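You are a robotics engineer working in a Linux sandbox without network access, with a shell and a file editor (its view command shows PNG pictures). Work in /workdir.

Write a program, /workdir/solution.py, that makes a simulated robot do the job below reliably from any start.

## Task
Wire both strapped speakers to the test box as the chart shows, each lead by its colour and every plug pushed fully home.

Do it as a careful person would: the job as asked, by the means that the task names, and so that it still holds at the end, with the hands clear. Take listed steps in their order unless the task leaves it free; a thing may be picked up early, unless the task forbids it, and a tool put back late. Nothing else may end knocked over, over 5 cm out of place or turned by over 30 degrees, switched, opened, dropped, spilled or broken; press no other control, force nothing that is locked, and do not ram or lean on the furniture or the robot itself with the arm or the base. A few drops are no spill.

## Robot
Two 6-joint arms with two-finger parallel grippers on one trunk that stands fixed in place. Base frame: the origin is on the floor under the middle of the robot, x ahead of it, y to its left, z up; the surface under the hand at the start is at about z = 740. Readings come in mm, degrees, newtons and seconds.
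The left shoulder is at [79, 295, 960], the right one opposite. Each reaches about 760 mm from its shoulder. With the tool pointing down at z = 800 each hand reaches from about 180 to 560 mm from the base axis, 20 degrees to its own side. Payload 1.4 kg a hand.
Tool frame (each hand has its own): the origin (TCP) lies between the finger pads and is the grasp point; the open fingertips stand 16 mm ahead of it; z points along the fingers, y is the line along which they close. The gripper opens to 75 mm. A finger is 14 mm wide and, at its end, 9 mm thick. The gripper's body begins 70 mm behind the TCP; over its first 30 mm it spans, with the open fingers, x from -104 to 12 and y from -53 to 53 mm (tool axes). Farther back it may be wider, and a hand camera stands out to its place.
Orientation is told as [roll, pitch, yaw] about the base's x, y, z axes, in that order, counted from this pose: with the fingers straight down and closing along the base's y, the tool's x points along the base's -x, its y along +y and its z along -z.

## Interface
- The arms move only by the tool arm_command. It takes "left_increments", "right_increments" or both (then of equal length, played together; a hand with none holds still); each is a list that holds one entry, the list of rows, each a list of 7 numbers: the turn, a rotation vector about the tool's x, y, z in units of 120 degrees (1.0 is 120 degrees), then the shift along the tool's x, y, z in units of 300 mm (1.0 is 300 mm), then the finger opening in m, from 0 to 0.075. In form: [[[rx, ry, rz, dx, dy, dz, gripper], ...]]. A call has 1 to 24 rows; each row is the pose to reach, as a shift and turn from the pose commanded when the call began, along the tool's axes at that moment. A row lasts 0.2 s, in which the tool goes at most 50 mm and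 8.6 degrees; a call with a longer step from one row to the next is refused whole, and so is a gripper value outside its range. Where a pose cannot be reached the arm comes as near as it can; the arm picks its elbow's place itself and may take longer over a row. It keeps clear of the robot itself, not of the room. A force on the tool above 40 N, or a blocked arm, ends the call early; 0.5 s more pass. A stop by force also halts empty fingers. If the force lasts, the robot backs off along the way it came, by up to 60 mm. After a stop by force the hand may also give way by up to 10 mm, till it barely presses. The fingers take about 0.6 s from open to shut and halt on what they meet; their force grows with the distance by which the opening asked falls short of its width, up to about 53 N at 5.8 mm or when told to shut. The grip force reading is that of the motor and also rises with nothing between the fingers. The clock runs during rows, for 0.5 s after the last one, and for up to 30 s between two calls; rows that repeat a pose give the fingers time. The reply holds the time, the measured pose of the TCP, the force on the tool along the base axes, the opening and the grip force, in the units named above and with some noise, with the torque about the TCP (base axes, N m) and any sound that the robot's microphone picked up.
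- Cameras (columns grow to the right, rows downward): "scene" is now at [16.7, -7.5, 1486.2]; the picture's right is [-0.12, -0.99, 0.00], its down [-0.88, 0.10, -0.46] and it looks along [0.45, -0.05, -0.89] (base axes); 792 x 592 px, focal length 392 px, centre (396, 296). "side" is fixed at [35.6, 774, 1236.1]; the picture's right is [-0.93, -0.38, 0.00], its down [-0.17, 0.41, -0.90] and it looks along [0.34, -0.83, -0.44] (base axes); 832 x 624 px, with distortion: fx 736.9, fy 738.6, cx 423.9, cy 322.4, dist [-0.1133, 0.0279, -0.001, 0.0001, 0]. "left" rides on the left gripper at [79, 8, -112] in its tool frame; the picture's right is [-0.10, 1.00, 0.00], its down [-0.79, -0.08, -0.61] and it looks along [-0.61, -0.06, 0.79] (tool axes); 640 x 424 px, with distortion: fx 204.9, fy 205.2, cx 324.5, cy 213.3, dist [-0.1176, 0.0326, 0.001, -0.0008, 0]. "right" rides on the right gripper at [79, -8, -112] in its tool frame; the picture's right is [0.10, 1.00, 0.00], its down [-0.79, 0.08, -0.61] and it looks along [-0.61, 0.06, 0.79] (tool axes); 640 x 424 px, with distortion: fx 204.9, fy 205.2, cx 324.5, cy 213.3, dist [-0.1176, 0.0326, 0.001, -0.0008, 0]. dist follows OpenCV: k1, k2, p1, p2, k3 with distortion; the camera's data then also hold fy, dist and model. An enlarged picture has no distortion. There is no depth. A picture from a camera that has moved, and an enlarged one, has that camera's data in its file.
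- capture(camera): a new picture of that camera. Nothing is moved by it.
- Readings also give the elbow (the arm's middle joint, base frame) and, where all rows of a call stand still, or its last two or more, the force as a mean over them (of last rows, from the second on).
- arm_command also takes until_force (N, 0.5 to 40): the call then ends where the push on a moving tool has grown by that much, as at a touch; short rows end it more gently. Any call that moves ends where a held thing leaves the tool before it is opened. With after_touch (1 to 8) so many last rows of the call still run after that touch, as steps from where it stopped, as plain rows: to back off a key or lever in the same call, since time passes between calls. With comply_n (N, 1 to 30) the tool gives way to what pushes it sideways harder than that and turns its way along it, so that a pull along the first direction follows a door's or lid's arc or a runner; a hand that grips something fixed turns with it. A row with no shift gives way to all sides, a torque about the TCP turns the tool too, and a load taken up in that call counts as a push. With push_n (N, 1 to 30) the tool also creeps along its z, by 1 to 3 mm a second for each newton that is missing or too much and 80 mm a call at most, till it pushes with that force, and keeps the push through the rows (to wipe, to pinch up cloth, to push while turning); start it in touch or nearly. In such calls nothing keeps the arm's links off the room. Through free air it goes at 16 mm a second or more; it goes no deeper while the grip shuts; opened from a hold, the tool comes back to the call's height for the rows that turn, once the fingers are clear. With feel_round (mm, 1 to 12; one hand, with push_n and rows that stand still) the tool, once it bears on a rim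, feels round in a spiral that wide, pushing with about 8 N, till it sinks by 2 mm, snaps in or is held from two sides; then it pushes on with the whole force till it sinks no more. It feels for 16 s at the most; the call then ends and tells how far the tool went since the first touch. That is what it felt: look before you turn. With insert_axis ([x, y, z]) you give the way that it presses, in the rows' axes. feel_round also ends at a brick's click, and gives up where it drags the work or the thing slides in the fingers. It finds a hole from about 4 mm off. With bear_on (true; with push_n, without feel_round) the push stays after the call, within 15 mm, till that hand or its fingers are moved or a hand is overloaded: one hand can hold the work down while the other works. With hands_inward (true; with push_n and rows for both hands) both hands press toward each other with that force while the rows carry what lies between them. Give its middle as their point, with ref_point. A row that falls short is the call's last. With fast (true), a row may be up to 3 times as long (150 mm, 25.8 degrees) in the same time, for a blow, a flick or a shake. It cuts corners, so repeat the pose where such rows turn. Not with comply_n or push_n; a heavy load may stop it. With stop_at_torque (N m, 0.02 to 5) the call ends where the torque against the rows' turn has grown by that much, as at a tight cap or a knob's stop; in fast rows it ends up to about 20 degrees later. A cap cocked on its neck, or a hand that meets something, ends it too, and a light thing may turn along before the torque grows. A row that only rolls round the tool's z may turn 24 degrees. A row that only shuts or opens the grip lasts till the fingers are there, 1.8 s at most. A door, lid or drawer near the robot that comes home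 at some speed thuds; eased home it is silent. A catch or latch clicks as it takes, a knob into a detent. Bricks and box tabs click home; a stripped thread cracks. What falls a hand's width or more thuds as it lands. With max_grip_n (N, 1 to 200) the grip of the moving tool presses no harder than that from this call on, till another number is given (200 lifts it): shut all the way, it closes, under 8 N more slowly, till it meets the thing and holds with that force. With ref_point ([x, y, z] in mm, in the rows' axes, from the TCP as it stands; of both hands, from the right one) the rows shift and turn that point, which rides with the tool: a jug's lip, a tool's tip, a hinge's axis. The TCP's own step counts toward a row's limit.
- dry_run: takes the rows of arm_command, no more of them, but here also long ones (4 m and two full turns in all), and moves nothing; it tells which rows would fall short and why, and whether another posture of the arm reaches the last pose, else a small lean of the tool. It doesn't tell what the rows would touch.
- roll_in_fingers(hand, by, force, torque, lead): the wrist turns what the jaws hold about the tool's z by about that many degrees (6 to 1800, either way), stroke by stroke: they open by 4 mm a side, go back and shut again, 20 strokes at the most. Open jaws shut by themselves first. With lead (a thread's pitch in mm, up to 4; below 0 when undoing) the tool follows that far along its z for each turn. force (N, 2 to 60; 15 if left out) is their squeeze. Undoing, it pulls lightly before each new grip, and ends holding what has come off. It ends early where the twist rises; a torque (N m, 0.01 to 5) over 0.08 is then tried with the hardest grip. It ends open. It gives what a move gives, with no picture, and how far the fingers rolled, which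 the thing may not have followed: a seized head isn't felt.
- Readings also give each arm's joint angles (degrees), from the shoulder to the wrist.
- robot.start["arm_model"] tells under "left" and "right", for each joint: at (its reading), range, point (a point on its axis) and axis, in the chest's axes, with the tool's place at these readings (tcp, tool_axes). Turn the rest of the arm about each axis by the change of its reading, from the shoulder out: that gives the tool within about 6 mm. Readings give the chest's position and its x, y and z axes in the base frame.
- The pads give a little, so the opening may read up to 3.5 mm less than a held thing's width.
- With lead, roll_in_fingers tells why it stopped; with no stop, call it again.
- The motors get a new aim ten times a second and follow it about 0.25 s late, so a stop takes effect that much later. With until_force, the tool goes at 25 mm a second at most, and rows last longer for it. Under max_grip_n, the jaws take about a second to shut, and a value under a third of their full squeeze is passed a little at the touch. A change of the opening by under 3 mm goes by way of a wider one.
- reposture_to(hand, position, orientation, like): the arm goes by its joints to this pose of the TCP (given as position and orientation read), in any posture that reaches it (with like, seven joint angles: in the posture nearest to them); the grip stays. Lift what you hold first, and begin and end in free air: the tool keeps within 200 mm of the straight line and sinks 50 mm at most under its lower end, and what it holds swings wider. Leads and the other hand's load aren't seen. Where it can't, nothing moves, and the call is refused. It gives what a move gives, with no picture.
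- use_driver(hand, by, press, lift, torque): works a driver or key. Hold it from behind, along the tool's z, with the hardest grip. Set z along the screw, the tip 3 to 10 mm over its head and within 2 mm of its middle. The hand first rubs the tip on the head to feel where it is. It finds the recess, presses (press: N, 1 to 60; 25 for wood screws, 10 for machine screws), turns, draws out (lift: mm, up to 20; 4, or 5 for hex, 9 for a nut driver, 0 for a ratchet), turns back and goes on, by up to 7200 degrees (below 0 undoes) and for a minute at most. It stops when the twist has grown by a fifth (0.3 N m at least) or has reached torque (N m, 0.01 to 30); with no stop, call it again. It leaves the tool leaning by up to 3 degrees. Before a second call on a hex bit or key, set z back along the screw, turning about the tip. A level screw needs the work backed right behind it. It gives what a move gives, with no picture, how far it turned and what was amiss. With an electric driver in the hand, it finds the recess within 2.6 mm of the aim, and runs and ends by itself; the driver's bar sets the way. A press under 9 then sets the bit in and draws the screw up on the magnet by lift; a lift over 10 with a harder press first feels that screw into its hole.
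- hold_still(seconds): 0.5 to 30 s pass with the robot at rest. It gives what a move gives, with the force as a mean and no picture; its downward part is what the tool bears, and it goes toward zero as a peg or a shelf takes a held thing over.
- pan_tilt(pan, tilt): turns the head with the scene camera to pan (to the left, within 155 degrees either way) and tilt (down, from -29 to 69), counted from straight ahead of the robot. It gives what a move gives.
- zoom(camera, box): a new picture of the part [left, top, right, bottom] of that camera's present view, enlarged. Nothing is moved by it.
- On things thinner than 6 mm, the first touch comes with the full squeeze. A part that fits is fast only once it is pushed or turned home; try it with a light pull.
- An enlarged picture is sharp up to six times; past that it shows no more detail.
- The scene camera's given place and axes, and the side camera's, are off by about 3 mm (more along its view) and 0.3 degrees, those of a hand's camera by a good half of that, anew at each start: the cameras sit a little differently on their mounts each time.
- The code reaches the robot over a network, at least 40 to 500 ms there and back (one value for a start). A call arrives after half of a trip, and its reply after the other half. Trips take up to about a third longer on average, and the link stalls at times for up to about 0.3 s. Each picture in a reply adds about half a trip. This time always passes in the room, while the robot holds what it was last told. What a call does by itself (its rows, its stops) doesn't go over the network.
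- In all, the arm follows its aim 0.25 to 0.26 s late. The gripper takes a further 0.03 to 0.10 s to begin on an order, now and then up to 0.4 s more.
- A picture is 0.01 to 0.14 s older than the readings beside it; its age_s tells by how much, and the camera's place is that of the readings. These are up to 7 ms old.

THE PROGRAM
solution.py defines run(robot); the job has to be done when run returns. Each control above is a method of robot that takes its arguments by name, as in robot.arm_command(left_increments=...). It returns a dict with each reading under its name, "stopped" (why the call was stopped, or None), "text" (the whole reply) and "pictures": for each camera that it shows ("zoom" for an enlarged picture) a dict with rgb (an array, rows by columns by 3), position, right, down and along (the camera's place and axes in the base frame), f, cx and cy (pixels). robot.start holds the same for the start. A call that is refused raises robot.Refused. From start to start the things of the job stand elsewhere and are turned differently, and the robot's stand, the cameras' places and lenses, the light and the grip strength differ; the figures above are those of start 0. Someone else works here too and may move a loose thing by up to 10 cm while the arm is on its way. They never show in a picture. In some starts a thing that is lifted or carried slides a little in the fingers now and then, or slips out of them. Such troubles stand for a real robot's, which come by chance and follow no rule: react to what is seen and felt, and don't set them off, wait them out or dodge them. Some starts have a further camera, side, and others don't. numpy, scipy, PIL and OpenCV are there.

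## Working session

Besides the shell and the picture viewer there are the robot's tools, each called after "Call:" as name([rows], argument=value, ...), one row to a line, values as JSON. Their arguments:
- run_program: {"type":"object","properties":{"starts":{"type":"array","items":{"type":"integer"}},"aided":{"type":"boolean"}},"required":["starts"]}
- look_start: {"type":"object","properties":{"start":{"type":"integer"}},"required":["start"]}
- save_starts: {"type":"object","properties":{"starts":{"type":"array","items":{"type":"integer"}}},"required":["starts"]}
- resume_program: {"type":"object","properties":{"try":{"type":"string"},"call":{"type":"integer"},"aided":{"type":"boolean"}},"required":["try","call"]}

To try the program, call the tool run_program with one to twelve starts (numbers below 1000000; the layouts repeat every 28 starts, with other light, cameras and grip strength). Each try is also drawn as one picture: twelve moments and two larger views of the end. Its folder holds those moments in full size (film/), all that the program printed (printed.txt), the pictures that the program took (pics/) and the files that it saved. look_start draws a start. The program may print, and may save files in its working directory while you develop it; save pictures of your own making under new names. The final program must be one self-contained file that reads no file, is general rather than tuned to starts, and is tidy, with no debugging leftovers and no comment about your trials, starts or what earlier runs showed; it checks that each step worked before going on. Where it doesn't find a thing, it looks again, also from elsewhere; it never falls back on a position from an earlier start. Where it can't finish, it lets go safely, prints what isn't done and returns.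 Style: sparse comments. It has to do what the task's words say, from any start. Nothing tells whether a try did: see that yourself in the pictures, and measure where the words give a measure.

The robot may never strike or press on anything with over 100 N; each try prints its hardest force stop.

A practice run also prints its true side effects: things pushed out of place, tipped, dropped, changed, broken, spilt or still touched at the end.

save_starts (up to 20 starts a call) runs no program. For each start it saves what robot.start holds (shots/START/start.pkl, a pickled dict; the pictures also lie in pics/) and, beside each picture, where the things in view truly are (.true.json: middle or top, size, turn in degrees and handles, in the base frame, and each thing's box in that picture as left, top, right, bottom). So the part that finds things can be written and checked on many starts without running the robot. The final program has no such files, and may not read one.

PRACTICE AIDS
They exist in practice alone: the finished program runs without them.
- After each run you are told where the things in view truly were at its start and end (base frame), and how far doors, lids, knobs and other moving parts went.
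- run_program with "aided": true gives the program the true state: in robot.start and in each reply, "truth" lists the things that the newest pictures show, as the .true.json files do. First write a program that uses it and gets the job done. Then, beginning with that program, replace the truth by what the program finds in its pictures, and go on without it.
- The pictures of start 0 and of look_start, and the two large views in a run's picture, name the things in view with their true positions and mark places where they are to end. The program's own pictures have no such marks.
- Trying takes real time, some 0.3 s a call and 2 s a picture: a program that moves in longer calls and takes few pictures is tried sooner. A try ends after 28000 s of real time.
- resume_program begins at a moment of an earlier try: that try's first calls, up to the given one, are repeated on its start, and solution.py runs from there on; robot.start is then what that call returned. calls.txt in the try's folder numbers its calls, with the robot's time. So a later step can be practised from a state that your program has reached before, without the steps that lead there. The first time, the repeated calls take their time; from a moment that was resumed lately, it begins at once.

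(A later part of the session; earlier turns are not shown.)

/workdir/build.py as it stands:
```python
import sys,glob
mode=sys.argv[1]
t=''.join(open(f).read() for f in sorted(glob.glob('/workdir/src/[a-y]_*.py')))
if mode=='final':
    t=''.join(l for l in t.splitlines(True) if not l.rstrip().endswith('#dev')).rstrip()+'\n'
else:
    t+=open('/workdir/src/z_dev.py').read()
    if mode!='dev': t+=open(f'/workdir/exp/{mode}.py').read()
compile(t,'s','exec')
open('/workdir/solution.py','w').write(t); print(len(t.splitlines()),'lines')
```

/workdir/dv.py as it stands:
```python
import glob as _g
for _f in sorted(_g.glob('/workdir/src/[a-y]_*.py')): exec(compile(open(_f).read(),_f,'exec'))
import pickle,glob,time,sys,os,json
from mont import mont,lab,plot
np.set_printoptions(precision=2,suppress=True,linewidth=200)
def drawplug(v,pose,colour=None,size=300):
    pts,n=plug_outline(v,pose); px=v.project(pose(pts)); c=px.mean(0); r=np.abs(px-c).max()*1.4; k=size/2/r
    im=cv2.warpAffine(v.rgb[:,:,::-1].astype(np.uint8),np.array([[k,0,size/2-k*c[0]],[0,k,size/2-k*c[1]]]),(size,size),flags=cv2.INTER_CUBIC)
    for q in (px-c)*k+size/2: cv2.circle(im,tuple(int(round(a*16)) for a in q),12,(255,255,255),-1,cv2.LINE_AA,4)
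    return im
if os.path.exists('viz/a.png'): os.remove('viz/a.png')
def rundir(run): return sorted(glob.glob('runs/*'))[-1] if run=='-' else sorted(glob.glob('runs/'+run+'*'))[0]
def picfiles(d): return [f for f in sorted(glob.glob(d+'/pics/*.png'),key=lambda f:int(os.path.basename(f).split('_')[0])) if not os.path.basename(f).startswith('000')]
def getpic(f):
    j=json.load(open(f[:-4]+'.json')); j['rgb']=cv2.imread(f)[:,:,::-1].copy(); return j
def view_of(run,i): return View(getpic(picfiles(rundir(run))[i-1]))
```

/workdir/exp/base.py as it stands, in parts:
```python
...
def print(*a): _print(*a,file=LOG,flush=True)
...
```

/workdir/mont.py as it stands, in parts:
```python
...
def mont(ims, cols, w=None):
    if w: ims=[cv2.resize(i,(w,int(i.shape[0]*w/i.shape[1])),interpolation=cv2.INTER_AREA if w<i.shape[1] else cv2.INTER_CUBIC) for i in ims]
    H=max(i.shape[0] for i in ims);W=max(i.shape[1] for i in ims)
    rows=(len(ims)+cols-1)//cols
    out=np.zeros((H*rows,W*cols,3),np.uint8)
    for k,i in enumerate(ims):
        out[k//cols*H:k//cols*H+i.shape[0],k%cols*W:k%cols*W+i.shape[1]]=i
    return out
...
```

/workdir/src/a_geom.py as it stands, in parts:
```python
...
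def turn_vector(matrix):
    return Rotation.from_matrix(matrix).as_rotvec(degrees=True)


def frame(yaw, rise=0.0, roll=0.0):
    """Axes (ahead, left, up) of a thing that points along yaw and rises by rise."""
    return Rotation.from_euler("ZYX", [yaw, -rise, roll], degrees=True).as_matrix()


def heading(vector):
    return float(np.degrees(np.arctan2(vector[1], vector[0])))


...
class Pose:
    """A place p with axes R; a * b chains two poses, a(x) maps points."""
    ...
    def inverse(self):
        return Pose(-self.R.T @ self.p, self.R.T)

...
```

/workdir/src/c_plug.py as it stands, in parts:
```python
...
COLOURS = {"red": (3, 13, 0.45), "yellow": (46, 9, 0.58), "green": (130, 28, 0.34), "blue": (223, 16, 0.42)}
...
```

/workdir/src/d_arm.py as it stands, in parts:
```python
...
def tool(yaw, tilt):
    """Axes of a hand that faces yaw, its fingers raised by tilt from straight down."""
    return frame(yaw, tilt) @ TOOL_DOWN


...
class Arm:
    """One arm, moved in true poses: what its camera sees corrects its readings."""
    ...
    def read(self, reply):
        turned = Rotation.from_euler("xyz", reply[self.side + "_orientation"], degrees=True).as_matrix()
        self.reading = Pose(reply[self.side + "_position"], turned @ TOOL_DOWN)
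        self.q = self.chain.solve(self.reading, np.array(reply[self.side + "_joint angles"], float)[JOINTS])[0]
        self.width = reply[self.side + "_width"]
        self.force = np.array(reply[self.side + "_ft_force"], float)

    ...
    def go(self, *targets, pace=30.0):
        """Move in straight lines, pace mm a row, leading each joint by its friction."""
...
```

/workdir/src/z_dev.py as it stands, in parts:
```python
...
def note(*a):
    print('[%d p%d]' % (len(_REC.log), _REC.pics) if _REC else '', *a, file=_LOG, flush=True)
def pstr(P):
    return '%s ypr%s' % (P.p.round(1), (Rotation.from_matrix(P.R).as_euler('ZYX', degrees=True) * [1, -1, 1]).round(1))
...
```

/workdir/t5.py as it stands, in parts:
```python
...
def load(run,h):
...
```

```bash
cd /workdir; d=$(ls -d runs/* | tail -1); echo $d; cat $d/log.txt | grep -v "  mv\|learn\|sockets" | cut -c1-420
```

```text
runs/016_start0
[8 p5] bench [499.8  50.3 787.5] ypr[-0.1 -0.   0. ] [ 298.11  241.99  120.     75.     30.    -30.    -75.   -120.   -249.59 -309.52]
[9 p6] blue [384.5  72.8 747. ] ypr[-50.4  -0.    0. ]
[19 p11] plug [385.2  68.2 748.2] ypr[-48.8  -1.6  -0.9] 1.0 0.93626714
[21 p12] plug [384.6  69.1 749.3] ypr[-48.7  -2.5  -0.3] 1.0 0.85708797
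[24 p13] plug low [-0.6  0.6  0.2] ypr[ 0.3 -2.8 -0.3] 0.8583333333333333
[29 p15] held [ 1.4  0.  -0. ] ypr[-0.6 -1.5  0.2] 0.68
[32 p17] disc (array([0.  , 0.58, 0.79]), np.float64(8.045423475637289))
[40 p18] TRY blue (0, 0) [-9.7  1.1 -2.2] [-2.3  0.5  0.4] [-1.1 -0.2 -1.6] [ 0.7 -0.5 -1. ] [ 2.3  1.1 -1.4]
[42 p18] PUSH [4.97 0.5  0.54] [476.9 171.4 788.7] ypr[-0.1  0.2 -0. ] [-6.5  1.2  1.2] [[475.0, 165.0, 788.0]]
[44 p18] PUSH [ 6.59 -0.07  0.9 ] [478.5 170.9 789. ] ypr[-0.2  0.3 -0.1] [-7.3  2.1  0.2] [[477.0, 165.0, 788.0]]
[46 p18] PUSH [7.67 0.01 1.5 ] [479.6 171.  789.7] ypr[-0.2  0.2 -0.1] [-8.  -0.3  1.5] [[477.0, 165.0, 788.0]]
[49 p19] PUSHN 8 [15.08  0.47  0.95] [487.  171.3 789.6] ypr[ 0.1 -0.7  0.5] [-14.6   2.    3.9] [[484.0, 164.0, 788.0]] None []
[52 p20] PUSHN 12 [20.21  1.06  1.38] [492.2 171.9 790.1] ypr[ 0.1 -1.   0.8] [-22.9   3.2   6.1] [[488.0, 165.0, 789.0]] None ['heard: snap']
[55 p21] PUSHN 16 [21.17  1.31  1.91] [493.1 172.2 790.8] ypr[-0.1 -1.2  1.1] [-29.2   3.1   7.5] [[488.0, 165.0, 789.0]] None []
[58 p22] PUSHN 20 [16.6  -0.51 -0.93] [488.6 170.8 788.9] ypr[-0.9 -3.1  1.4] [-1.4  0.1 -1.9] [[488.0, 165.0, 789.0]] stopped in row 12 (left hand): the force on the tool passed its limit at 40 N (the readings are from after the stop); the commanded pose is now the measured one ['stops so far: 1, the hardest at 40 N', 'stopped in row 12 (left hand): the force on the tool passed its limit at 40 N (the readings are fr
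[61 p22] REPOST [16.73 -1.29 -0.96] [488.7 170.  788.8] ypr[-0.8 -3.   1.3] [ 1.4  0.3 -0.2] [[488.0, 165.0, 789.0]]
[69 p26] yellow [393.  -11.5 747. ] ypr[100.4  -0.   -0. ]
[79 p31] plug [389.2  -5.7 748. ] ypr[97.4  0.3 -1. ] 0.9158878504672897 0.8967357
[81 p32] plug [388.3  -5.6 746.9] ypr[97.   0.4 -0. ] 1.0 0.93
[87 p33] plug low [-1.6  2.7 -1.5] ypr[-0.  -0.2  0.5] 0.9166666666666666
[92 p35] held [-2.2 -0.4 -1.1] ypr[ 0.  -1.  -0.1] 0.68
[95 p37] disc (array([0.  , 0.7 , 0.52]), np.float64(8.111875254498338))
[103 p38] TRY yellow (0, 0) [-7.  -3.2  0.8] [-2.5 -0.7 -0.8] [ 0.1 -0.7  1. ] [ 1.5 -1.5 -1.8] [ 3.2 -1.1 -0.7]
[105 p38] PUSH [5.09 0.22 0.83] [ 480.5 -258.3  788.9] ypr[0.1 0.  0.2] [-2.9  1.8  4.2] [[478.0, -265.0, 788.0]]
[107 p38] PUSH [5.94 0.06 1.44] [ 481.4 -258.5  789.4] ypr[-0.   0.2  0.2] [-5.1 -0.4  0.2] [[478.0, -265.0, 788.0]]
[109 p38] PUSH [7.37 0.35 1.78] [ 482.8 -258.2  789.7] ypr[-0.   0.3  0.1] [-11.9  -1.8  -0.9] [[479.0, -265.0, 788.0]]
[112 p39] PUSHN 8 [14.59 -0.87  1.46] [ 490.  -259.3  789.6] ypr[-0.3 -0.2 -0. ] [-16.9  -0.6   4.8] [[486.0, -265.0, 788.0]] None ['heard: snap', 'stops so far: 1, the hardest at 40 N']
[115 p40] PUSHN 12 [15.73 -0.84  2.39] [ 491.2 -259.2  790.5] ypr[-0.3 -0.1 -0.1] [-26.   -2.5   5.7] [[486.0, -265.0, 788.0]] None ['stops so far: 1, the hardest at 40 N']
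[118 p41] PUSHN 16 [16.54 -1.2   3.17] [ 492.  -259.6  791.2] ypr[-0.4 -0.1 -0.2] [-29.4  -2.1   3.7] [[485.0, -265.0, 788.0]] None ['stops so far: 1, the hardest at 40 N']
[121 p42] PUSHN 20 [11.53  0.34  0.3 ] [ 487.  -258.1  789. ] ypr[-0.1 -1.6  0. ] [-1.4  1.  -0.9] [[485.0, -265.0, 788.0]] stopped in row 12 (right hand): the force on the tool passed its limit at 40 N (the readings are from after the stop); the commanded pose is now the measured one ['stops so far: 2, the hardest at 40 N', 'stopped in row 12 (right hand): the force on the tool passed its limit at 40 N (the readings
[124 p42] REPOST [11.55  0.7   0.37] [ 487.  -257.8  789. ] ypr[-0.  -1.5  0.1] [ 0.2  0.2 -1.2] [[485.0, -265.0, 788.0]]
[132 p46] yellow [436.5  -6.3 747. ] ypr[97.3  0.  -0. ]
[142 p51] plug [433.2   0.1 746.3] ypr[97.1  0.7 -0.3] 0.8785046728971962 0.93
[144 p52] plug [432.7   0.5 747. ] ypr[96.7  0.5  0.2] 0.9907407407407407 0.93
[150 p53] plug low [-2.5 -0.4 -1.4] ypr[-0.3  0.3  0.2] 0.8487394957983193
[155 p55] held [-3.3 -0.4 -1.2] ypr[ 0.3  0.4 -0.5] 0.71
[158 p57] disc (array([0.  , 0.7 , 0.51]), np.float64(7.931348682135607))
[166 p58] TRY yellow (0, 0) [-7.1  0.3  0.4] [-3.1 -0.5 -1.1] [-2.1 -1.1 -1. ] [ 1.8  0.  -0.7] [ 3.4 -0.2 -0.3]
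[168 p58] PUSH [ 4.27 -0.58 -0.04] [479.9 -69.7 788. ] ypr[ 0.1 -0.2 -0.3] [-6.7 -2.8  1.3] [[485.0, -265.0, 788.0], [478.0, -75.0, 788.0]]
[170 p58] PUSH [ 5.9  -0.85  0.67] [481.6 -69.8 788.6] ypr[-0.2  0.2 -0.2] [-9.4 -3.5  0.7] [[485.0, -265.0, 788.0], [479.0, -75.0, 788.0]]
[172 p58] PUSH [ 7.76 -1.29  1.16] [483.4 -70.2 789. ] ypr[-0.3  0.4 -0.1] [-4.1  1.2 -1.4] [[485.0, -265.0, 788.0], [480.0, -75.0, 788.0]]
[175 p58] REPOST [ 5.43  0.9  -0.14] [481.1 -68.2 787.9] ypr[ 0.1  0.  -0.1] [-0.3  0.  -0.6] [[485.0, -265.0, 788.0], [480.0, -75.0, 788.0]]
[182 p59] REGRASP [ 4.78  2.26 -0.5 ] [480.4 -67.  787.5] ypr[ 0.6 -0.   0.2] [-2.6 -3.1  1.7] [[485.0, -265.0, 788.0], [480.0, -75.0, 785.0]] 12.7
[185 p60] PUSHN 8 [ 8.19 -0.72 -0.36] [483.8 -69.8 787.9] ypr[ 0.1 -0.6 -0.9] [-13.   -5.1   4.5] [[485.0, -265.0, 788.0], [481.0, -75.0, 786.0]] None ['stops so far: 2, the hardest at 40 N']
[188 p61] PUSHN 12 [10.1  -1.48 -0.24] [485.8 -70.6 788.1] ypr[ 0.3 -0.7 -1.5] [-17.8  -4.2   6.3] [[485.0, -265.0, 788.0], [482.0, -75.0, 786.0]] None ['stops so far: 2, the hardest at 40 N']
[191 p62] PUSHN 16 [13.85 -1.67  0.11] [489.5 -70.7 788.6] ypr[ 0. -1. -2.] [-23.6  -6.3  10.2] [[485.0, -265.0, 788.0], [485.0, -75.0, 786.0]] None ['heard: snap', 'stops so far: 2, the hardest at 40 N']
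[194 p63] PUSHN 20 [14.7  -1.82  0.18] [490.4 -70.8 788.7] ypr[-0.1 -1.3 -2.3] [-26.6  -6.5  12.1] [[485.0, -265.0, 788.0], [485.0, -75.0, 786.0]] None ['stops so far: 2, the hardest at 40 N']
[197 p64] PUSHN 24 [11.58  0.18 -0.24] [487.3 -69.  788.8] ypr[ 0.4 -2.4 -3. ] [1.4 2.  0. ] [[485.0, -265.0, 788.0], [485.0, -75.0, 787.0]] stopped in row 9 (right hand): the force on the tool passed its limit at 40 N (the readings are from after the stop); the commanded pose is now the measured one ['stops so far: 3, the hardest at 40 N', 'stopped in row 9 (right hand): the force on the tool passed its limit at 40 
[200 p64] REPOST [11.06  1.11 -0.54] [486.7 -68.1 788.5] ypr[ 0.6 -2.4 -3. ] [ 0.1 -0.3 -0.3] [[485.0, -265.0, 788.0], [485.0, -75.0, 787.0]]
[208 p68] red [290.2  -2.1 747. ] ypr[-114.2    0.     0. ]
[218 p73] plug [288.7  -5.5 750.3] ypr[-113.3    1.4   -0.4] 0.9528301886792453 0.9598047
[220 p74] plug [288.8  -4.7 750.8] ypr[-113.1    1.1   -0.5] 1.0 0.93
[226 p75] plug low [-1.5 -1.7  0.9] ypr[-0.   0.9 -0.8] 0.9243697478991597
[231 p77] held [-1.6  0.2  0.9] ypr[ 0.1  1.1 -0.2] 0.69
[234 p79] disc (array([0.  , 0.19, 0.47]), np.float64(7.519015138246298))
[242 p80] TRY red (0, 0) [-3.8 -0.2  1.1] [ 0.  -0.2  1.2] [ 1.5  0.5 -0. ] [ 2.4 -0.5 -0.4] [ 4.   0.1 -0.3]
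[244 p80] PUSH [5.26 0.13 0.56] [481.3 292.7 788.5] ypr[-0.2  0.  -0.1] [-7.4 -1.3  2. ] [[479.0, 287.0, 788.0]]
[246 p80] PUSH [ 6.63 -0.07  1.22] [482.7 292.5 789. ] ypr[-0.2  0.3 -0.1] [-9.  -1.7  0.9] [[479.0, 287.0, 788.0]]
[248 p80] PUSH [ 7.85 -0.29  1.66] [483.9 292.2 789.4] ypr[-0.1  0.4 -0. ] [-14.1   1.2   0.1] [[480.0, 287.0, 788.0]]
[251 p81] PUSHN 8 [13.74  0.15  1.31] [489.8 292.6 789.4] ypr[-0.  -0.2  0.1] [-18.    0.3   5.8] [[486.0, 287.0, 788.0]] None ['heard: snap', 'stops so far: 3, the hardest at 40 N']
[254 p82] PUSHN 12 [14.02  0.04  0.75] [490.1 292.5 789.3] ypr[-0.1 -1.3  0.1] [-25.1   1.1  10. ] [[486.0, 287.0, 788.0]] None ['stops so far: 3, the hardest at 40 N']
[257 p83] PUSHN 16 [14.15  0.26  0.27] [490.2 292.8 788.9] ypr[-0.2 -1.6  0.1] [-28.7   0.4  12.2] [[485.0, 287.0, 788.0]] None ['stops so far: 3, the hardest at 40 N']
[260 p84] PUSHN 20 [10.87 -0.42 -0.06] [487.  292.1 789.1] ypr[-0.2 -2.9  0.1] [ 0.9 -1.   0.5] [[485.0, 287.0, 789.0]] stopped in row 12 (left hand): the force on the tool passed its limit at 40 N (the readings are from after the stop); the commanded pose is now the measured one ['stops so far: 4, the hardest at 40 N', 'stopped in row 12 (left hand): the force on the tool passed its limit at 40 N (the readings are f
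[263 p84] REPOST [10.56 -1.75 -0.25] [486.7 290.8 788.9] ypr[-0.3 -2.9  0.1] [ 1.   0.7 -2.1] [[485.0, 287.0, 789.0]]
[270 p87] END real 450 cpu 25 sim None
```

```bash
cd /workdir
cat > t13.py <<'E'
exec(open('dv.py').read())
L={}
for s in range(28):
    seen={}
    for cam in ('scene','left','right','side'):
        f=f'shots/{s}/pics/000_{cam}.true.json'
        if not os.path.exists(f): continue
        for t in json.load(open(f))['things']: seen[(t['name'],tuple(t['centre']))]=t
    out=[]
    for col in COLOURS:
        lead=[t for (n,_),t in seen.items() if n.startswith(col) and 'lead' in n]
        for (n,c),t in seen.items():
            if n.startswith(col) and 'plug' in n:
                c=np.array(c); h=None
                if lead:
                    k=np.array(lead[0]['corners']); k=k[np.argmin(np.abs(np.linalg.norm(k-c,axis=1)-23))]; h=heading(c-k) if np.linalg.norm(k-c)<35 else None
                out.append((col,c,h))
    L[s]=out
    print(s,' '.join('%s(%d,%d%s|%s)'%(c[0],p[0],p[1],'' if p[2]<750 else ',z%d'%p[2],'?' if h is None else round(h)) for c,p,h in out), sorted({n for n,_ in seen if 'lead' not in n and 'plug' not in n}))
pickle.dump(L,open('layouts.pkl','wb'))
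E
python t13.py; python - <<'E'
import cv2,sys
sys.path.insert(0,'/workdir')
from mont import *
ims=[cv2.imread('/workdir/start0/pics/000_side.png'),cv2.imread('/workdir/runs/016_start0/film.png')]
print(ims[1].shape)
cv2.imwrite('/workdir/viz/a.png',ims[0])
E
ls runs/016_start0/film | tail -4
```

```text
0 r(248,9|-107) r(291,-7|-112) y(393,-16|98) y(437,-11|98) g(247,-99|90) g(291,-100|90) b(386,65|-48) b(427,89|-48) []
1 r(242,99|-103) r(289,109|-93) y(278,-25|82) y(321,-29|85) g(222,20|123) g(259,44|123) b(344,87|-54) b(379,113|-60) []
2 r(319,51|-120) r(358,29|-118) y(374,-51|115) y(414,-32|114) g(259,-33|95) g(302,-29|97) b(415,123|-90) b(459,124|-90) []
3 r(182,166|-101) r(225,157|-100) y(342,-111|74) y(382,-124|77) g(226,-85|102) g(270,-78|99) b(342,77|-112) b(382,60|-112) []
4 r(321,81|-124) r(360,63|-118) y(445,26|66) y(485,9|68) g(437,-139|97) g(481,-134|97) b(476,141|-95) b(511,133|-97) []
5 r(292,-62|-66) r(332,-43|-63) y(413,-148|82) y(457,-154|82) g(303,-148|54) g(336,-177|48) b(401,-5|-121) b(439,-27|-120) []
6 r(253,194|-62) r(292,215|-60) y(411,-39|101) y(454,-30|103) g(269,-27|54) g(305,-53|55) b(425,85|-92) b(469,82|-92) []
7 r(191,45|-118) r(231,26|-115) y(253,-47|74) y(296,-58|74) g(211,-159|90) g(255,-162|88) b(336,11|-123) b(373,-14|-123) []
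8 r(342,101|-95) r(383,98|-93) y(369,-184|62) y(406,-206|60) g(271,-147|107) g(313,-134|110) b(441,135|-50) b(473,174|-60) []
9 r(322,5|-106) r(370,-7|-118) y(457,-146|?) y(493,-119|126) g(310,-178|52) g(343,-207|50) b(422,-37|-62) b(460,-18|-62) []
10 r(269,11|-69) r(310,26|-72) y(374,-38|58) y(411,-62|60) g(269,-108|112) g(307,-96|95) b(352,122|-54) b(388,149|-52) []
11 r(284,26|-82) r(327,32|-82) y(343,-107|98) y(386,-100|101) g(271,-212|71) g(313,-227|70) b(387,5|-120) b(425,-17|-120) []
12 r(327,213|-61) r(366,234|-60) y(409,-33|95) y(451,-30|90) g(304,-38|112) g(346,-32|114) b(442,66|-59) b(480,88|-60) []
13 r(233,160|-98) r(276,153|-100) y(268,-10|82) y(311,-15|85) g(291,-111|99) g(335,-104|97) b(340,58|-105) b(383,47|-105) []
14 r(245,44|-109) r(287,30|-114) y(408,-173|87) y(452,-176|87) g(275,-117|66) g(315,-136|63) b(391,-48|-52) b(423,-17|-48) []
15 r(308,153|-79) r(351,161|-79) y(474,-30|87) y(517,-31|85) g(312,16|123) g(351,37|118) b(448,160|-102) b(491,151|-102) []
16 r(229,104|-118) r(269,82|-121) y(323,-99|77) y(366,-108|77) g(219,-149|60) g(257,-172|60) b(323,46|-54) b(358,73|-52) []
17 r(261,20|-55) r(297,46|-53) y(360,-14|59) y(402,-29|60) g(209,-118|75) g(235,-140|83) b(365,207|-97) b(408,202|-97) ['wiring chart']
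18 r(307,-5|-106) r(351,-10|-106) y(393,-175|82) y(436,-180|82) g(332,-293|126) g(368,-267|126) b(449,-21|-78) b(490,-7|-78) []
19 r(312,-59|-101) r(355,-68|-101) y(416,-262|98) y(459,-254|100) g(261,-199|57) g(298,-224|57) b(418,-45|-109) b(460,-58|-107) []
20 r(290,13|-95) r(334,9|-95) y(412,-80|74) y(443,-117|63) g(304,-87|99) g(348,-79|104) b(396,2|-90) b(440,2|-88) []
21 r(389,102|-87) r(433,103|-87) y(471,85|108) y(513,99|106) g(322,-138|115) g(363,-119|112) b(416,207|-123) b(452,182|-124) []
22 r(328,68|-95) r(372,64|-95) y(426,-4|62) y(465,-25|62) g(327,-10|55) g(363,-36|55) b(425,149|-99) b(469,142|-97) []
23 r(346,266|-85) r(390,269|-85) y(407,-3|77) y(450,-13|77) g(321,-66|68) g(362,-82|68) b(448,100|-78) b(491,109|-78) []
24 r(343,68|-85) r(387,73|-85) y(405,-8|54) y(441,-34|54) g(284,-114|90) g(328,-114|90) b(449,58|-90) b(493,59|-90) ['radio module']
25 r(235,-58|-77) r(278,-48|-75) y(371,-105|93) y(415,-104|93) g(282,-147|73) g(324,-159|73) b(416,12|-66) b(456,31|-66) []
26 r(307,61|-95) r(351,56|-95) y(467,75|74) y(509,64|74) g(324,-116|107) g(354,-114|88) b(456,196|-62) b(495,216|-62) []
27 r(307,-49|-58) r(344,-25|-56) y(372,-158|98) y(416,-153|98) g(265,-138|104) g(308,-129|105) b(412,38|-95) b(456,34|-95) []
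(1000, 1280, 3)
08_226s.png
09_280s.png
10_331s.png
11_390s.png
```

View /workdir/runs/016_start0/film.png

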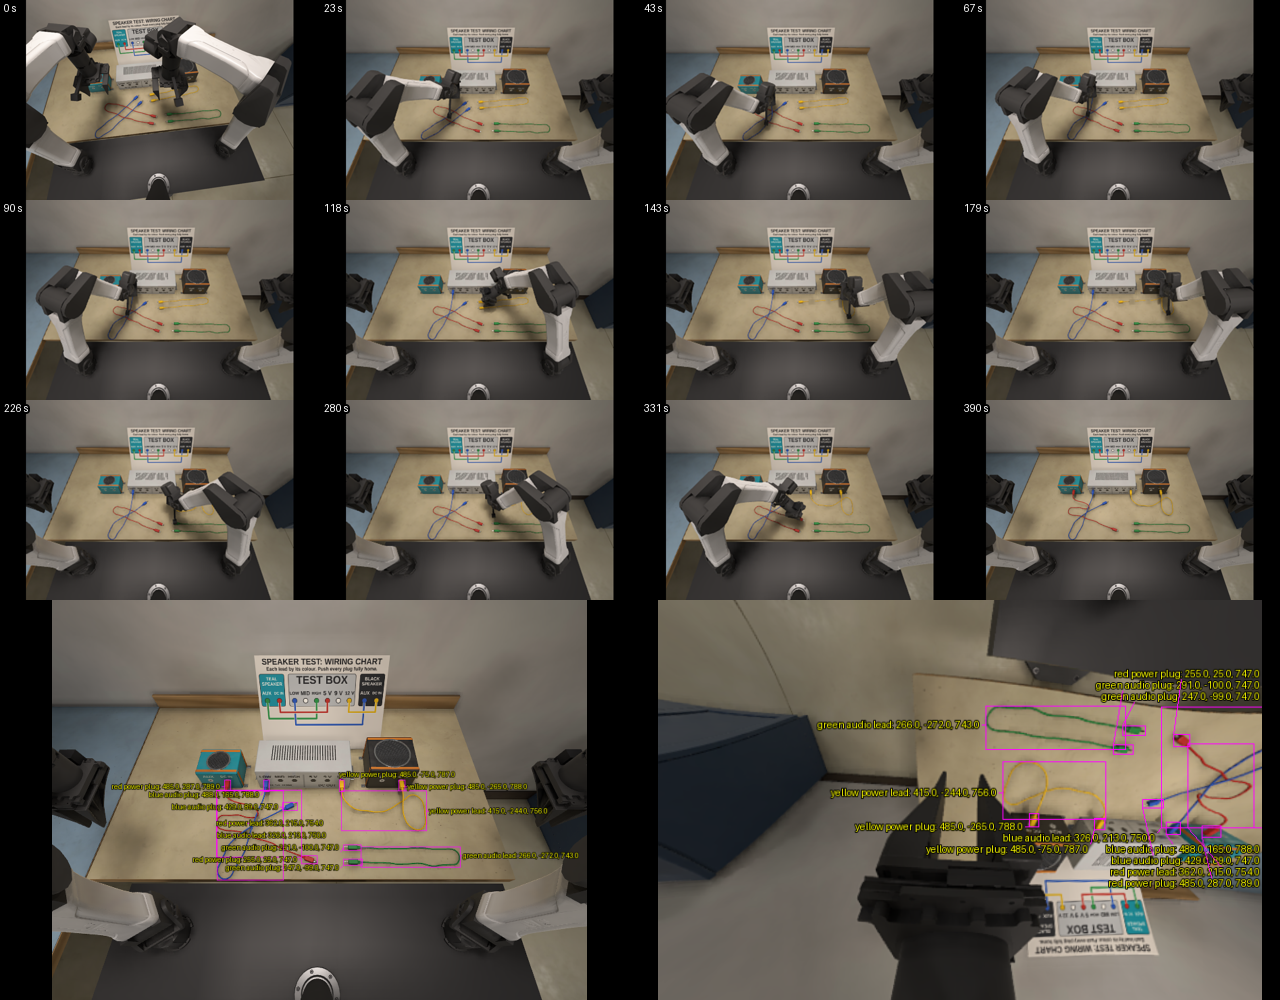

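```bash
cd /workdir; grep -l "radio" shots/*/pics/*.true.json; python - <<'E'
import json,glob,cv2,sys
from mont import *
for f in glob.glob('shots/24/pics/*.true.json')+glob.glob('shots/17/pics/*.true.json'):
    for t in json.load(open(f))['things']:
        if 'lead' not in t['name'] and 'plug' not in t['name']: print(f,t)
ims=[cv2.imread(f) for f in ['shots/24/pics/000_scene.png','start0/pics/000_side.png','shots/3/pics/000_scene.png']+sorted(glob.glob('shots/24/pics/000_[lr]*.png'))+sorted(glob.glob('shots/3/pics/000_left.png'))]
cv2.imwrite('viz/a.png',mont(ims,3,600))
E
```

```text
shots/24/pics/000_left.true.json
shots/24/pics/000_right.true.json
shots/24/pics/000_scene.true.json
shots/24/pics/000_side.true.json
shots/24/pics/000_side.true.json {'name': 'radio module', 'centre': [25.0, 680.0, 760.0], 'size': [22.0, 12.0, 20.0], 'yaw': 0.0, 'tilt': 0, 'foot_top_z': [750.0, 770.0]}
shots/24/pics/000_scene.true.json {'name': 'radio module', 'centre': [25.0, 680.0, 760.0], 'size': [22.0, 12.0, 20.0], 'yaw': 0.0, 'tilt': 0, 'foot_top_z': [750.0, 770.0], 'box': [40, 522, 58, 538]}
shots/24/pics/000_right.true.json {'name': 'radio module', 'centre': [25.0, 680.0, 760.0], 'size': [22.0, 12.0, 20.0], 'yaw': 0.0, 'tilt': 0, 'foot_top_z': [750.0, 770.0]}
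shots/24/pics/000_left.true.json {'name': 'radio module', 'centre': [25.0, 680.0, 760.0], 'size': [22.0, 12.0, 20.0], 'yaw': 0.0, 'tilt': 0, 'foot_top_z': [750.0, 770.0]}
shots/17/pics/000_side.true.json {'name': 'wiring chart', 'centre': [695.0, 72.0, 873.0], 'size': [420.0, 193.0, 265.0], 'yaw': -89.0, 'tilt': 0, 'foot_top_z': [740.0, 1005.0], 'box': [-10, 162, 245, 473]}
shots/17/pics/000_scene.true.json {'name': 'wiring chart', 'centre': [695.0, 72.0, 873.0], 'size': [420.0, 193.0, 265.0], 'yaw': -89.0, 'tilt': 0, 'foot_top_z': [740.0, 1005.0], 'box': [263, 65, 463, 197]}
shots/17/pics/000_right.true.json {'name': 'wiring chart', 'centre': [695.0, 72.0, 873.0], 'size': [420.0, 193.0, 265.0], 'yaw': -89.0, 'tilt': 0, 'foot_top_z': [740.0, 1005.0], 'box': [295, 252, 470, 388]}
shots/17/pics/000_left.true.json {'name': 'wiring chart', 'centre': [695.0, 72.0, 873.0], 'size': [420.0, 193.0, 265.0], 'yaw': -89.0, 'tilt': 0, 'foot_top_z': [740.0, 1005.0], 'box': [212, 238, 410, 377]}
```

View /workdir/viz/a.png

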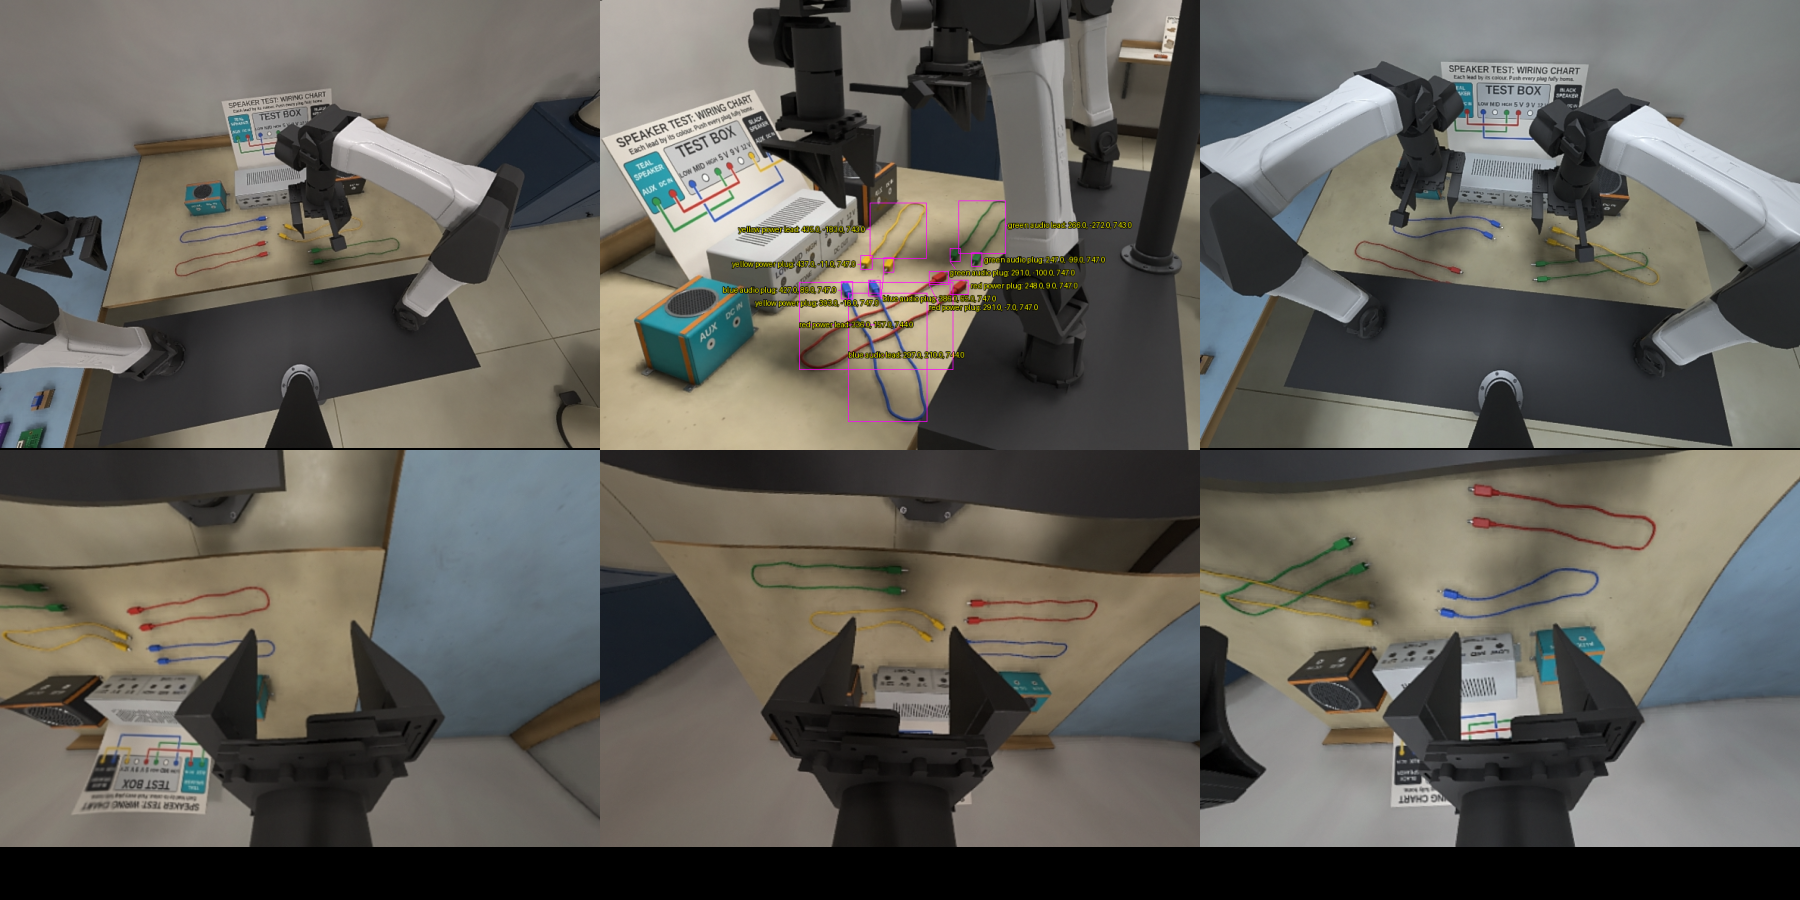

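```bash
cd /workdir; cat > exp/x8.py <<'E'
def experiment(robot):
    A={s:Arm(robot,s) for s in ('left','right')}
    for a in A.values(): a.go(Pose([250, a.sign*450, 1020], tool(0,0)), pace=40)
    a=A['left']; a.opening=26.
    a.go(Pose([300,166,930],tool(-90,20)),Pose([300,166,800],tool(-90,20)))
    def dry(poses):
        steps=[a.aim.inverse()*p for p in poses]
        rows=[[*map(float,turn_vector(s.R)/120),*map(float,s.p/300),a.opening/1000] for s in steps]
        return robot.dry_run(left_increments=[rows])
    first=True
    for tilt in (-15,0,20,46):
        for roll in (0,10,20,30):
            for yaw in (-60,-80,-100,-120):
                R=frame(yaw,0,-roll)@tool(0,tilt)
                o=dry([Pose([x,166,762],R) for x in range(265,145,-5)])
                if first: note({k:v for k,v in o.items()}); first=False
                note('DRY',tilt,roll,yaw,(-R[:,2]).round(2),o['text'][:600].replace('\n',' | '))
    R=tool(-90,0)
    try: a.go(Pose([300,166,830],R),Pose([170,166,830],R),pace=10)
    except Blocked as e: note(e)
    note(robot.last['text'],pstr(a.aim),pstr(a.reading))
    a.go(Pose([300,166,830],R),pace=10); note(pstr(a.aim),pstr(a.reading))
    try: a.go(Pose([300,166,950],tool(0,46)),Pose([450,-400,950],tool(0,46)))
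    except Blocked as e: note(e)
    note(robot.last['text'],pstr(a.aim),pstr(a.reading))
    note(robot.start['arm_model'])
E
python build.py x8
```

```text
709 lines
```

Call:
run_program(starts=[3])

```text
start 3: the program ran to its end; ended at 27 s after 71 calls; force stops 0; side effects: none; picture: runs/017_start3/film.png
truly, at the start (base frame, mm): green audio lead middle [287.0, -249.0, 744.0]; green audio plug middle [226.0, -85.0, 747.0], turned 163.0 degrees; green audio plug middle [270.0, -78.0, 747.0], turned -135.0 degrees; blue audio lead middle [362.0, 235.0, 743.0]; blue audio plug middle [342.0, 77.0, 747.0], turned -69.0 degrees; blue audio plug middle [382.0, 60.0, 747.0], turned 87.0 degrees; red power lead middle [238.0, 328.0, 743.0]; red power plug middle [182.0, 166.0, 747.0], turned 39.0 degrees; red power plug middle [225.0, 157.0, 747.0], turned 38.0 degrees; yellow power lead middle [308.0, -278.0, 744.0]; yellow power plug middle [342.0, -111.0, 747.0], turned -179.0 degrees; yellow power plug middle [382.0, -124.0, 747.0], turned 128.0 degrees
truly, at the end (base frame, mm): green audio lead middle [287.0, -249.0, 744.0]; green audio plug middle [226.0, -85.0, 747.0], turned 163.0 degrees; green audio plug middle [270.0, -78.0, 747.0], turned -135.0 degrees; blue audio lead middle [362.0, 235.0, 743.0]; blue audio plug middle [342.0, 77.0, 747.0], turned -69.0 degrees; blue audio plug middle [382.0, 60.0, 747.0], turned 87.0 degrees; red power lead middle [238.0, 328.0, 743.0]; red power plug middle [182.0, 166.0, 747.0], turned 39.0 degrees; red power plug middle [225.0, 157.0, 747.0], turned 38.0 degrees; yellow power lead middle [308.0, -278.0, 744.0]; yellow power plug middle [342.0, -111.0, 747.0], turned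 -179.0 degrees; yellow power plug middle [382.0, -124.0, 747.0], turned 128.0 degrees; wiring chart middle [714.0, 45.0, 873.0], turned -86.0 degrees
```

```bash
cd /workdir; d=$(ls -d runs/* | tail -1); echo $d; grep -v DRY $d/log.txt | cut -c1-1500 | head -70; grep DRY $d/log.txt | head -4
```

```text
runs/017_start3
[1 p0]   mv l [ 250.7  452.  1019.8] ypr[ 0.2 -0.1  0.2] lag [-0.04  0.25 -0.12  0.47 -0.53 -0.34] F [-3.5 -4.5 -5.2] w 74.6   
[2 p0]   mv r [ 252.2 -451.2 1021.1] ypr[-0.2 -0.  -0.4] lag [-0.41  0.2   0.25  0.35 -0.38 -0.71] F [-3.3  3.4 -5. ] w 75.0   
[3 p0]   mv l [299.1 163.5 799.9] ypr[-90.5  20.2  -0.1] lag [-0.21  0.49  0.52 -0.41 -0.3  -0.25] F [-0.8  2.5  3.3] w 26.0   
[4 p0] {'stopped': None, 'text': "left hand would fall short: row 16, 17, 18, 19, 20, 21, 22, 23, 24 (row 16: the arm would meet the robot's body; short by 5.0 mm and 0.0 degrees; no clear posture reaches the last pose from here)", 'left hand would fall short': "row 16, 17, 18, 19, 20, 21, 22, 23, 24 (row 16: the arm would meet the robot's body; short by 5.0 mm and 0.0 degrees; no clear posture reaches the last pose from here)", 'pictures': {}}
[68 p0]   mv l [194.8 165.4 830.6] ypr[-90.1   0.1  -0.4] lag [ 5.8  -3.81  3.76 -0.45  0.73  6.  ] F [ 3.1 -2.4 -0.1] w 26.0   
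[68 p0] time_s: 16.7
left_position: [194.8, 165.4, 830.6]
left_orientation: [-0.4, -0.1, -90.1]
left_ft_force: [3.1, -2.4, -0.1]
left_ft_torque: [0.0, 0.1, -0.05]
left_width: 26.0
left_gripper_force: 0.1
left_joint angles: [52.7, 0.8, 0.0, 140.3, 39.1, 89.6, -37.5]
left_elbow: [74.5, 280.5, 1223.4]
left hand out of reach, approached as far as the arm can: row 16 (row 16: the arm would meet the robot's body; short by 7.0 mm and 0.0 degrees)
right_position: [252.8, -451.8, 1021.3]
right_orientation: [-0.5, -0.2, -0.2]
right_ft_force: [-2.5, 2.4, -3.4]
right_ft_torque: [-0.09, -0.05, -0.08]
right_width: 75.0
right_gripper_force: 0.1
right_joint angles: [-32.5, 2.2, 0.0, 92.9, 84.5, 90.4, -32.3]
right_elbow: [83.9, -316.8, 1223.7]
left joints allow a turn about the tool's z of: [0.0, 0.0]
chest position: [0.1, 0.0, 960.2]
chest axes: [[1.0, 0.0, 0.0], [0.0, 1.0, 0.0], [0.0, 0.0, 1.0]]
head pan, tilt: [6.2, 63.7] [169.7 166.9 830.4] ypr[ 90.1  -0.1 179.5] [194.8 165.4 830.6] ypr[  89.9   -0.1 -179.6]
[69 p0]   mv l [325.4 164.7 830.7] ypr[-90.1  -0.    0.5] lag [ 2.17 -3.    4.75 -0.75  0.45  2.17] F [-3.9  2.1  0.8] w 26.0   
[69 p0] [301.8 168.7 829.3] ypr[  89.9    0.9 -180. ] [325.4 164.7 830.7] ypr[ 89.9  -0.  179.5]
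[70 p0]   mv l [363.5  25.7 946.9] ypr[ 2.9 45.9 -2.3] lag [ 4.09 -1.78  1.21  3.62  2.58  4.29] F [-3.4  7.5 -2.8] w 26.0   
[71 p0]   mv l [ 410.3 -163.4  951.3] ypr[ 3.2 46.1 -2.9] lag [  6.38   4.76   5.83 -11.35   2.76   4.48] F [-2.1  6.   0.2] w 26.0   
[71 p0] time_s: 27.3
left_position: [410.3, -163.4, 951.3]
left_orientation: [-2.9, -46.1, 3.2]
left_ft_force: [-2.1, 6.0, 0.2]
left_ft_torque: [-0.12, 0.01, -0.1]
left_width: 26.0
left_gripper_force: 0.1
left_joint angles: [60.4, 64.9, 0.0, 17.5, 69.7, 128.5, 52.5]
left_elbow: [188.8, 74.4, 1071.2]
left hand out of reach, approached as far as the arm can: row 7 (row 7: the arm can't take that pose from this posture; short by 7.0 mm and 0.0 degrees)
right_position: [253.0, -452.1, 1021.6]
right_orientation: [-0.5, -0.2, -0.3]
right_ft_force: [-2.4, 2.4, -3.6]
right_ft_torque: [-0.11, -0.06, -0.06]
right_width: 75.0
right_gripper_force: 0.0
right_joint angles: [-32.6, 2.3, 0.0, 92.7, 84.5, 90.3, -32.3]
right_elbow: [85.1, -314.6, 1224.6]
left joints allow a turn about the tool's z of: [0.0, -60.0]
chest position: [0.1, 0.0, 960.2]
chest axes: [[1.0, 0.0, 0.0], [0.0, 1.0, 0.0], [0.0, 0.0, 1.0]]
head pan, tilt: [6.2, 63.7] [ 371.9 -220.6  891. ] ypr[-175.6  -48.2 -172.6] [ 410.3 -163.4  951.3] ypr[-176.8  -46.1 -177.1]
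[71 p0] {'left': {'at': [24.44, 4.24, 0.0, 96.19, 78.94, 90.58, 24.32], 'range': [[-148.0, 173.0], [-88.0, 118.0], [0.0, 0.0], [2.0, 175.0], [-88.0, 88.0], [2.0, 178.0], [-118.0, 118.0]], 'point': [[60.0, 300.0, -40.9], [78.2, 291.7, 0.0], [78.2, 291.7, 0.0], [96.0, 283.6, 263.3], [325.2, 179.4, 277.9], [361.9, 162.8, 204.4], [326.5, 179.3, 168.6]], 'axis': [[0.0, 0.0, -1.0], [0.4137, 0.9104, 0.0], [0.0, 0.0, 0.0], [0.4137, 0.9104, 0.0], [0.4137, 0.9104, 0.0], [0.9103, -0.4137, 0.011], [-0.0142, -0.0046, 0.9999]], 'slides': [False, False, False, False, False, False, False], 'tcp': [284.4, 180.0, 37.0], 'tool_axes': [[-0.9999, 0.002, -0.0142], [0.002, 1.0, 0.0046], [0.0142, 0.0046, -0.9999]]}, 'right': {'at': [41.19, 10.79, 0.0, 88.65, 79.84, 90.56, 40.9], 'range': [[-148.0, 173.0], [-88.0, 118.0], [0.0, 0.0], [2.0, 175.0], [-88.0, 88.0], [2.0, 178.0], [-118.0, 118.0]], 'point': [[60.0, -300.0, -40.9], [75.0, -286.8, 0.0], [75.0, -286.8, 0.0], [112.2, -254.3, 259.3], [301.5, -88.6, 278.4], [331.9, -62.0, 204.9], [302.8, -88.0, 169.1]], 'axis': [[0.0, 0.0, 1.0], [-0.6585, 0.7526, 0.0], [0.0, 0.0, 0.0], [-0.6585, 0.7526, 0.0], [-0.6585, 0.7526, 0.0], [-0.7525, -0.6585, -0.0127], [0.0159, 0.001, -0.9999]], 'slides': [False, False, False, False, False, False, False], 'tcp': [260.9, -88.1, 37.4], 'tool_axes': [[-0.9999, -0.005, -0.0159], [-0.005, 1.0, 0.001], [0.0159, 0.001, -0.9999]]}}
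[71 p0] END real 35 cpu 1 sim 27.3
[4 p0] DRY -15 0 -60 [ 0.13 -0.22  0.97] left hand would fall short: row 16, 17, 18, 19, 20, 21, 22, 23, 24 (row 16: the arm would meet the robot's body; short by 5.0 mm and 0.0 degrees; no clear posture reaches the last pose from here)
[5 p0] DRY -15 0 -80 [ 0.04 -0.25  0.97] left hand would fall short: row 14, 15, 16, 17, 18, 19, 20, 21, 22, 23, 24 (row 14: the arm would meet the robot's body; short by 8.0 mm and 0.0 degrees; no clear posture reaches the last pose from here)
[6 p0] DRY -15 0 -100 [-0.04 -0.25  0.97] left hand would fall short: row 9, 10, 11, 12, 13, 14, 15, 16, 17, 18, 19, 20, 21, 22, 23, 24 (row 9: the arm would meet the robot's body; short by 6.0 mm and 0.0 degrees; no clear posture reaches the last pose from here)
[7 p0] DRY -15 0 -120 [-0.13 -0.22  0.97] left hand would fall short: row 3, 4, 5, 6, 7, 8, 9, 10, 11, 12, 13, 14, 15, 16, 17, 18, 19, 20, 21, 22, 23, 24 (row 3: the arm would meet the robot's body; short by 4.0 mm and 0.0 degrees; no clear posture reaches the last pose from here)
```

```bash
cd /workdir; d=$(ls -d runs/* | tail -1); grep DRY $d/log.txt | python -c "
import sys,re
T={}
for l in sys.stdin:
    p=l.split(); t,r,y=map(int,p[3:6]); m=re.search(r'short: row (\d+)',l)
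    why=re.search(r'row \d+: ([^;]*);',l)
    T.setdefault((t,r),[]).append('%s%s'%(270-5*int(m.group(1)) if m else 'all', '' if not why or 'body' in why.group(1) else '*'))
for k,v in T.items(): print(k,v)
"; grep DRY $d/log.txt | grep -v "fall short" | head -2; grep DRY $d/log.txt | grep -v "body" | head -3
```

```text
(-15, 0) ['190', '200', '225', '255']
(-15, 10) ['185', '190', '215', '245']
(-15, 20) ['175', '180', '205', '235']
(-15, 30) ['175', '175', '200', '230']
(0, 0) ['195', '205', '220', '240']
(0, 10) ['190', '195', '210', '235']
(0, 20) ['185', '185', '195', '225']
(0, 30) ['180', '175', '185', '215']
(20, 0) ['230', '210', '215', '230']
(20, 10) ['215', '195', '200', '215']
(20, 20) ['200', '185', '185', '205']
(20, 30) ['195', '180', '180', '195']
(46, 0) ['240', '220', '205', '205']
(46, 10) ['235', '205', '190', '195']
(46, 20) ['230', '195', '180', '185']
(46, 30) ['220', '185', '175', '175']
```

```bash
cd /workdir
python - <<'E'
import pickle,glob,cv2
from mont import *
ims=[]
for d in sorted(glob.glob('runs/004_*')):
    L=pickle.load(open(d+'/log.pkl','rb'))
    if not ims: print([(l[0],l[2]) for l in L])
    ims.append([l for l in L if l[0]=='c'][0][3]['rgb'][:,:,::-1].copy())
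cv2.imwrite('viz/a.png',mont(ims[:6],3,560))
E
```

```text
[('s', None), ('all', [np.float64(166.33054791358882), np.float64(195.8936459704624), np.float64(626.3720221291464), np.float64(436.3178992827352)]), ('d0', [np.float64(217.3742410509181), np.float64(192.75222356502397), np.float64(365.92158646524945), np.float64(296.38045011082426)]), ('d1', [np.float64(322.2179970254507), np.float64(192.9052637268303), np.float64(470.8550925532128), np.float64(296.5716501757678)]), ('d2', [np.float64(427.12509406188633), np.float64(193.05839365053671), np.float64(575.8520210661997), np.float64(296.7629671415906)]), ('c', [np.float64(284.7333772879354), np.float64(87.48102889617485), np.float64(508.72669332956866), np.float64(224.68889107134373)])]
```

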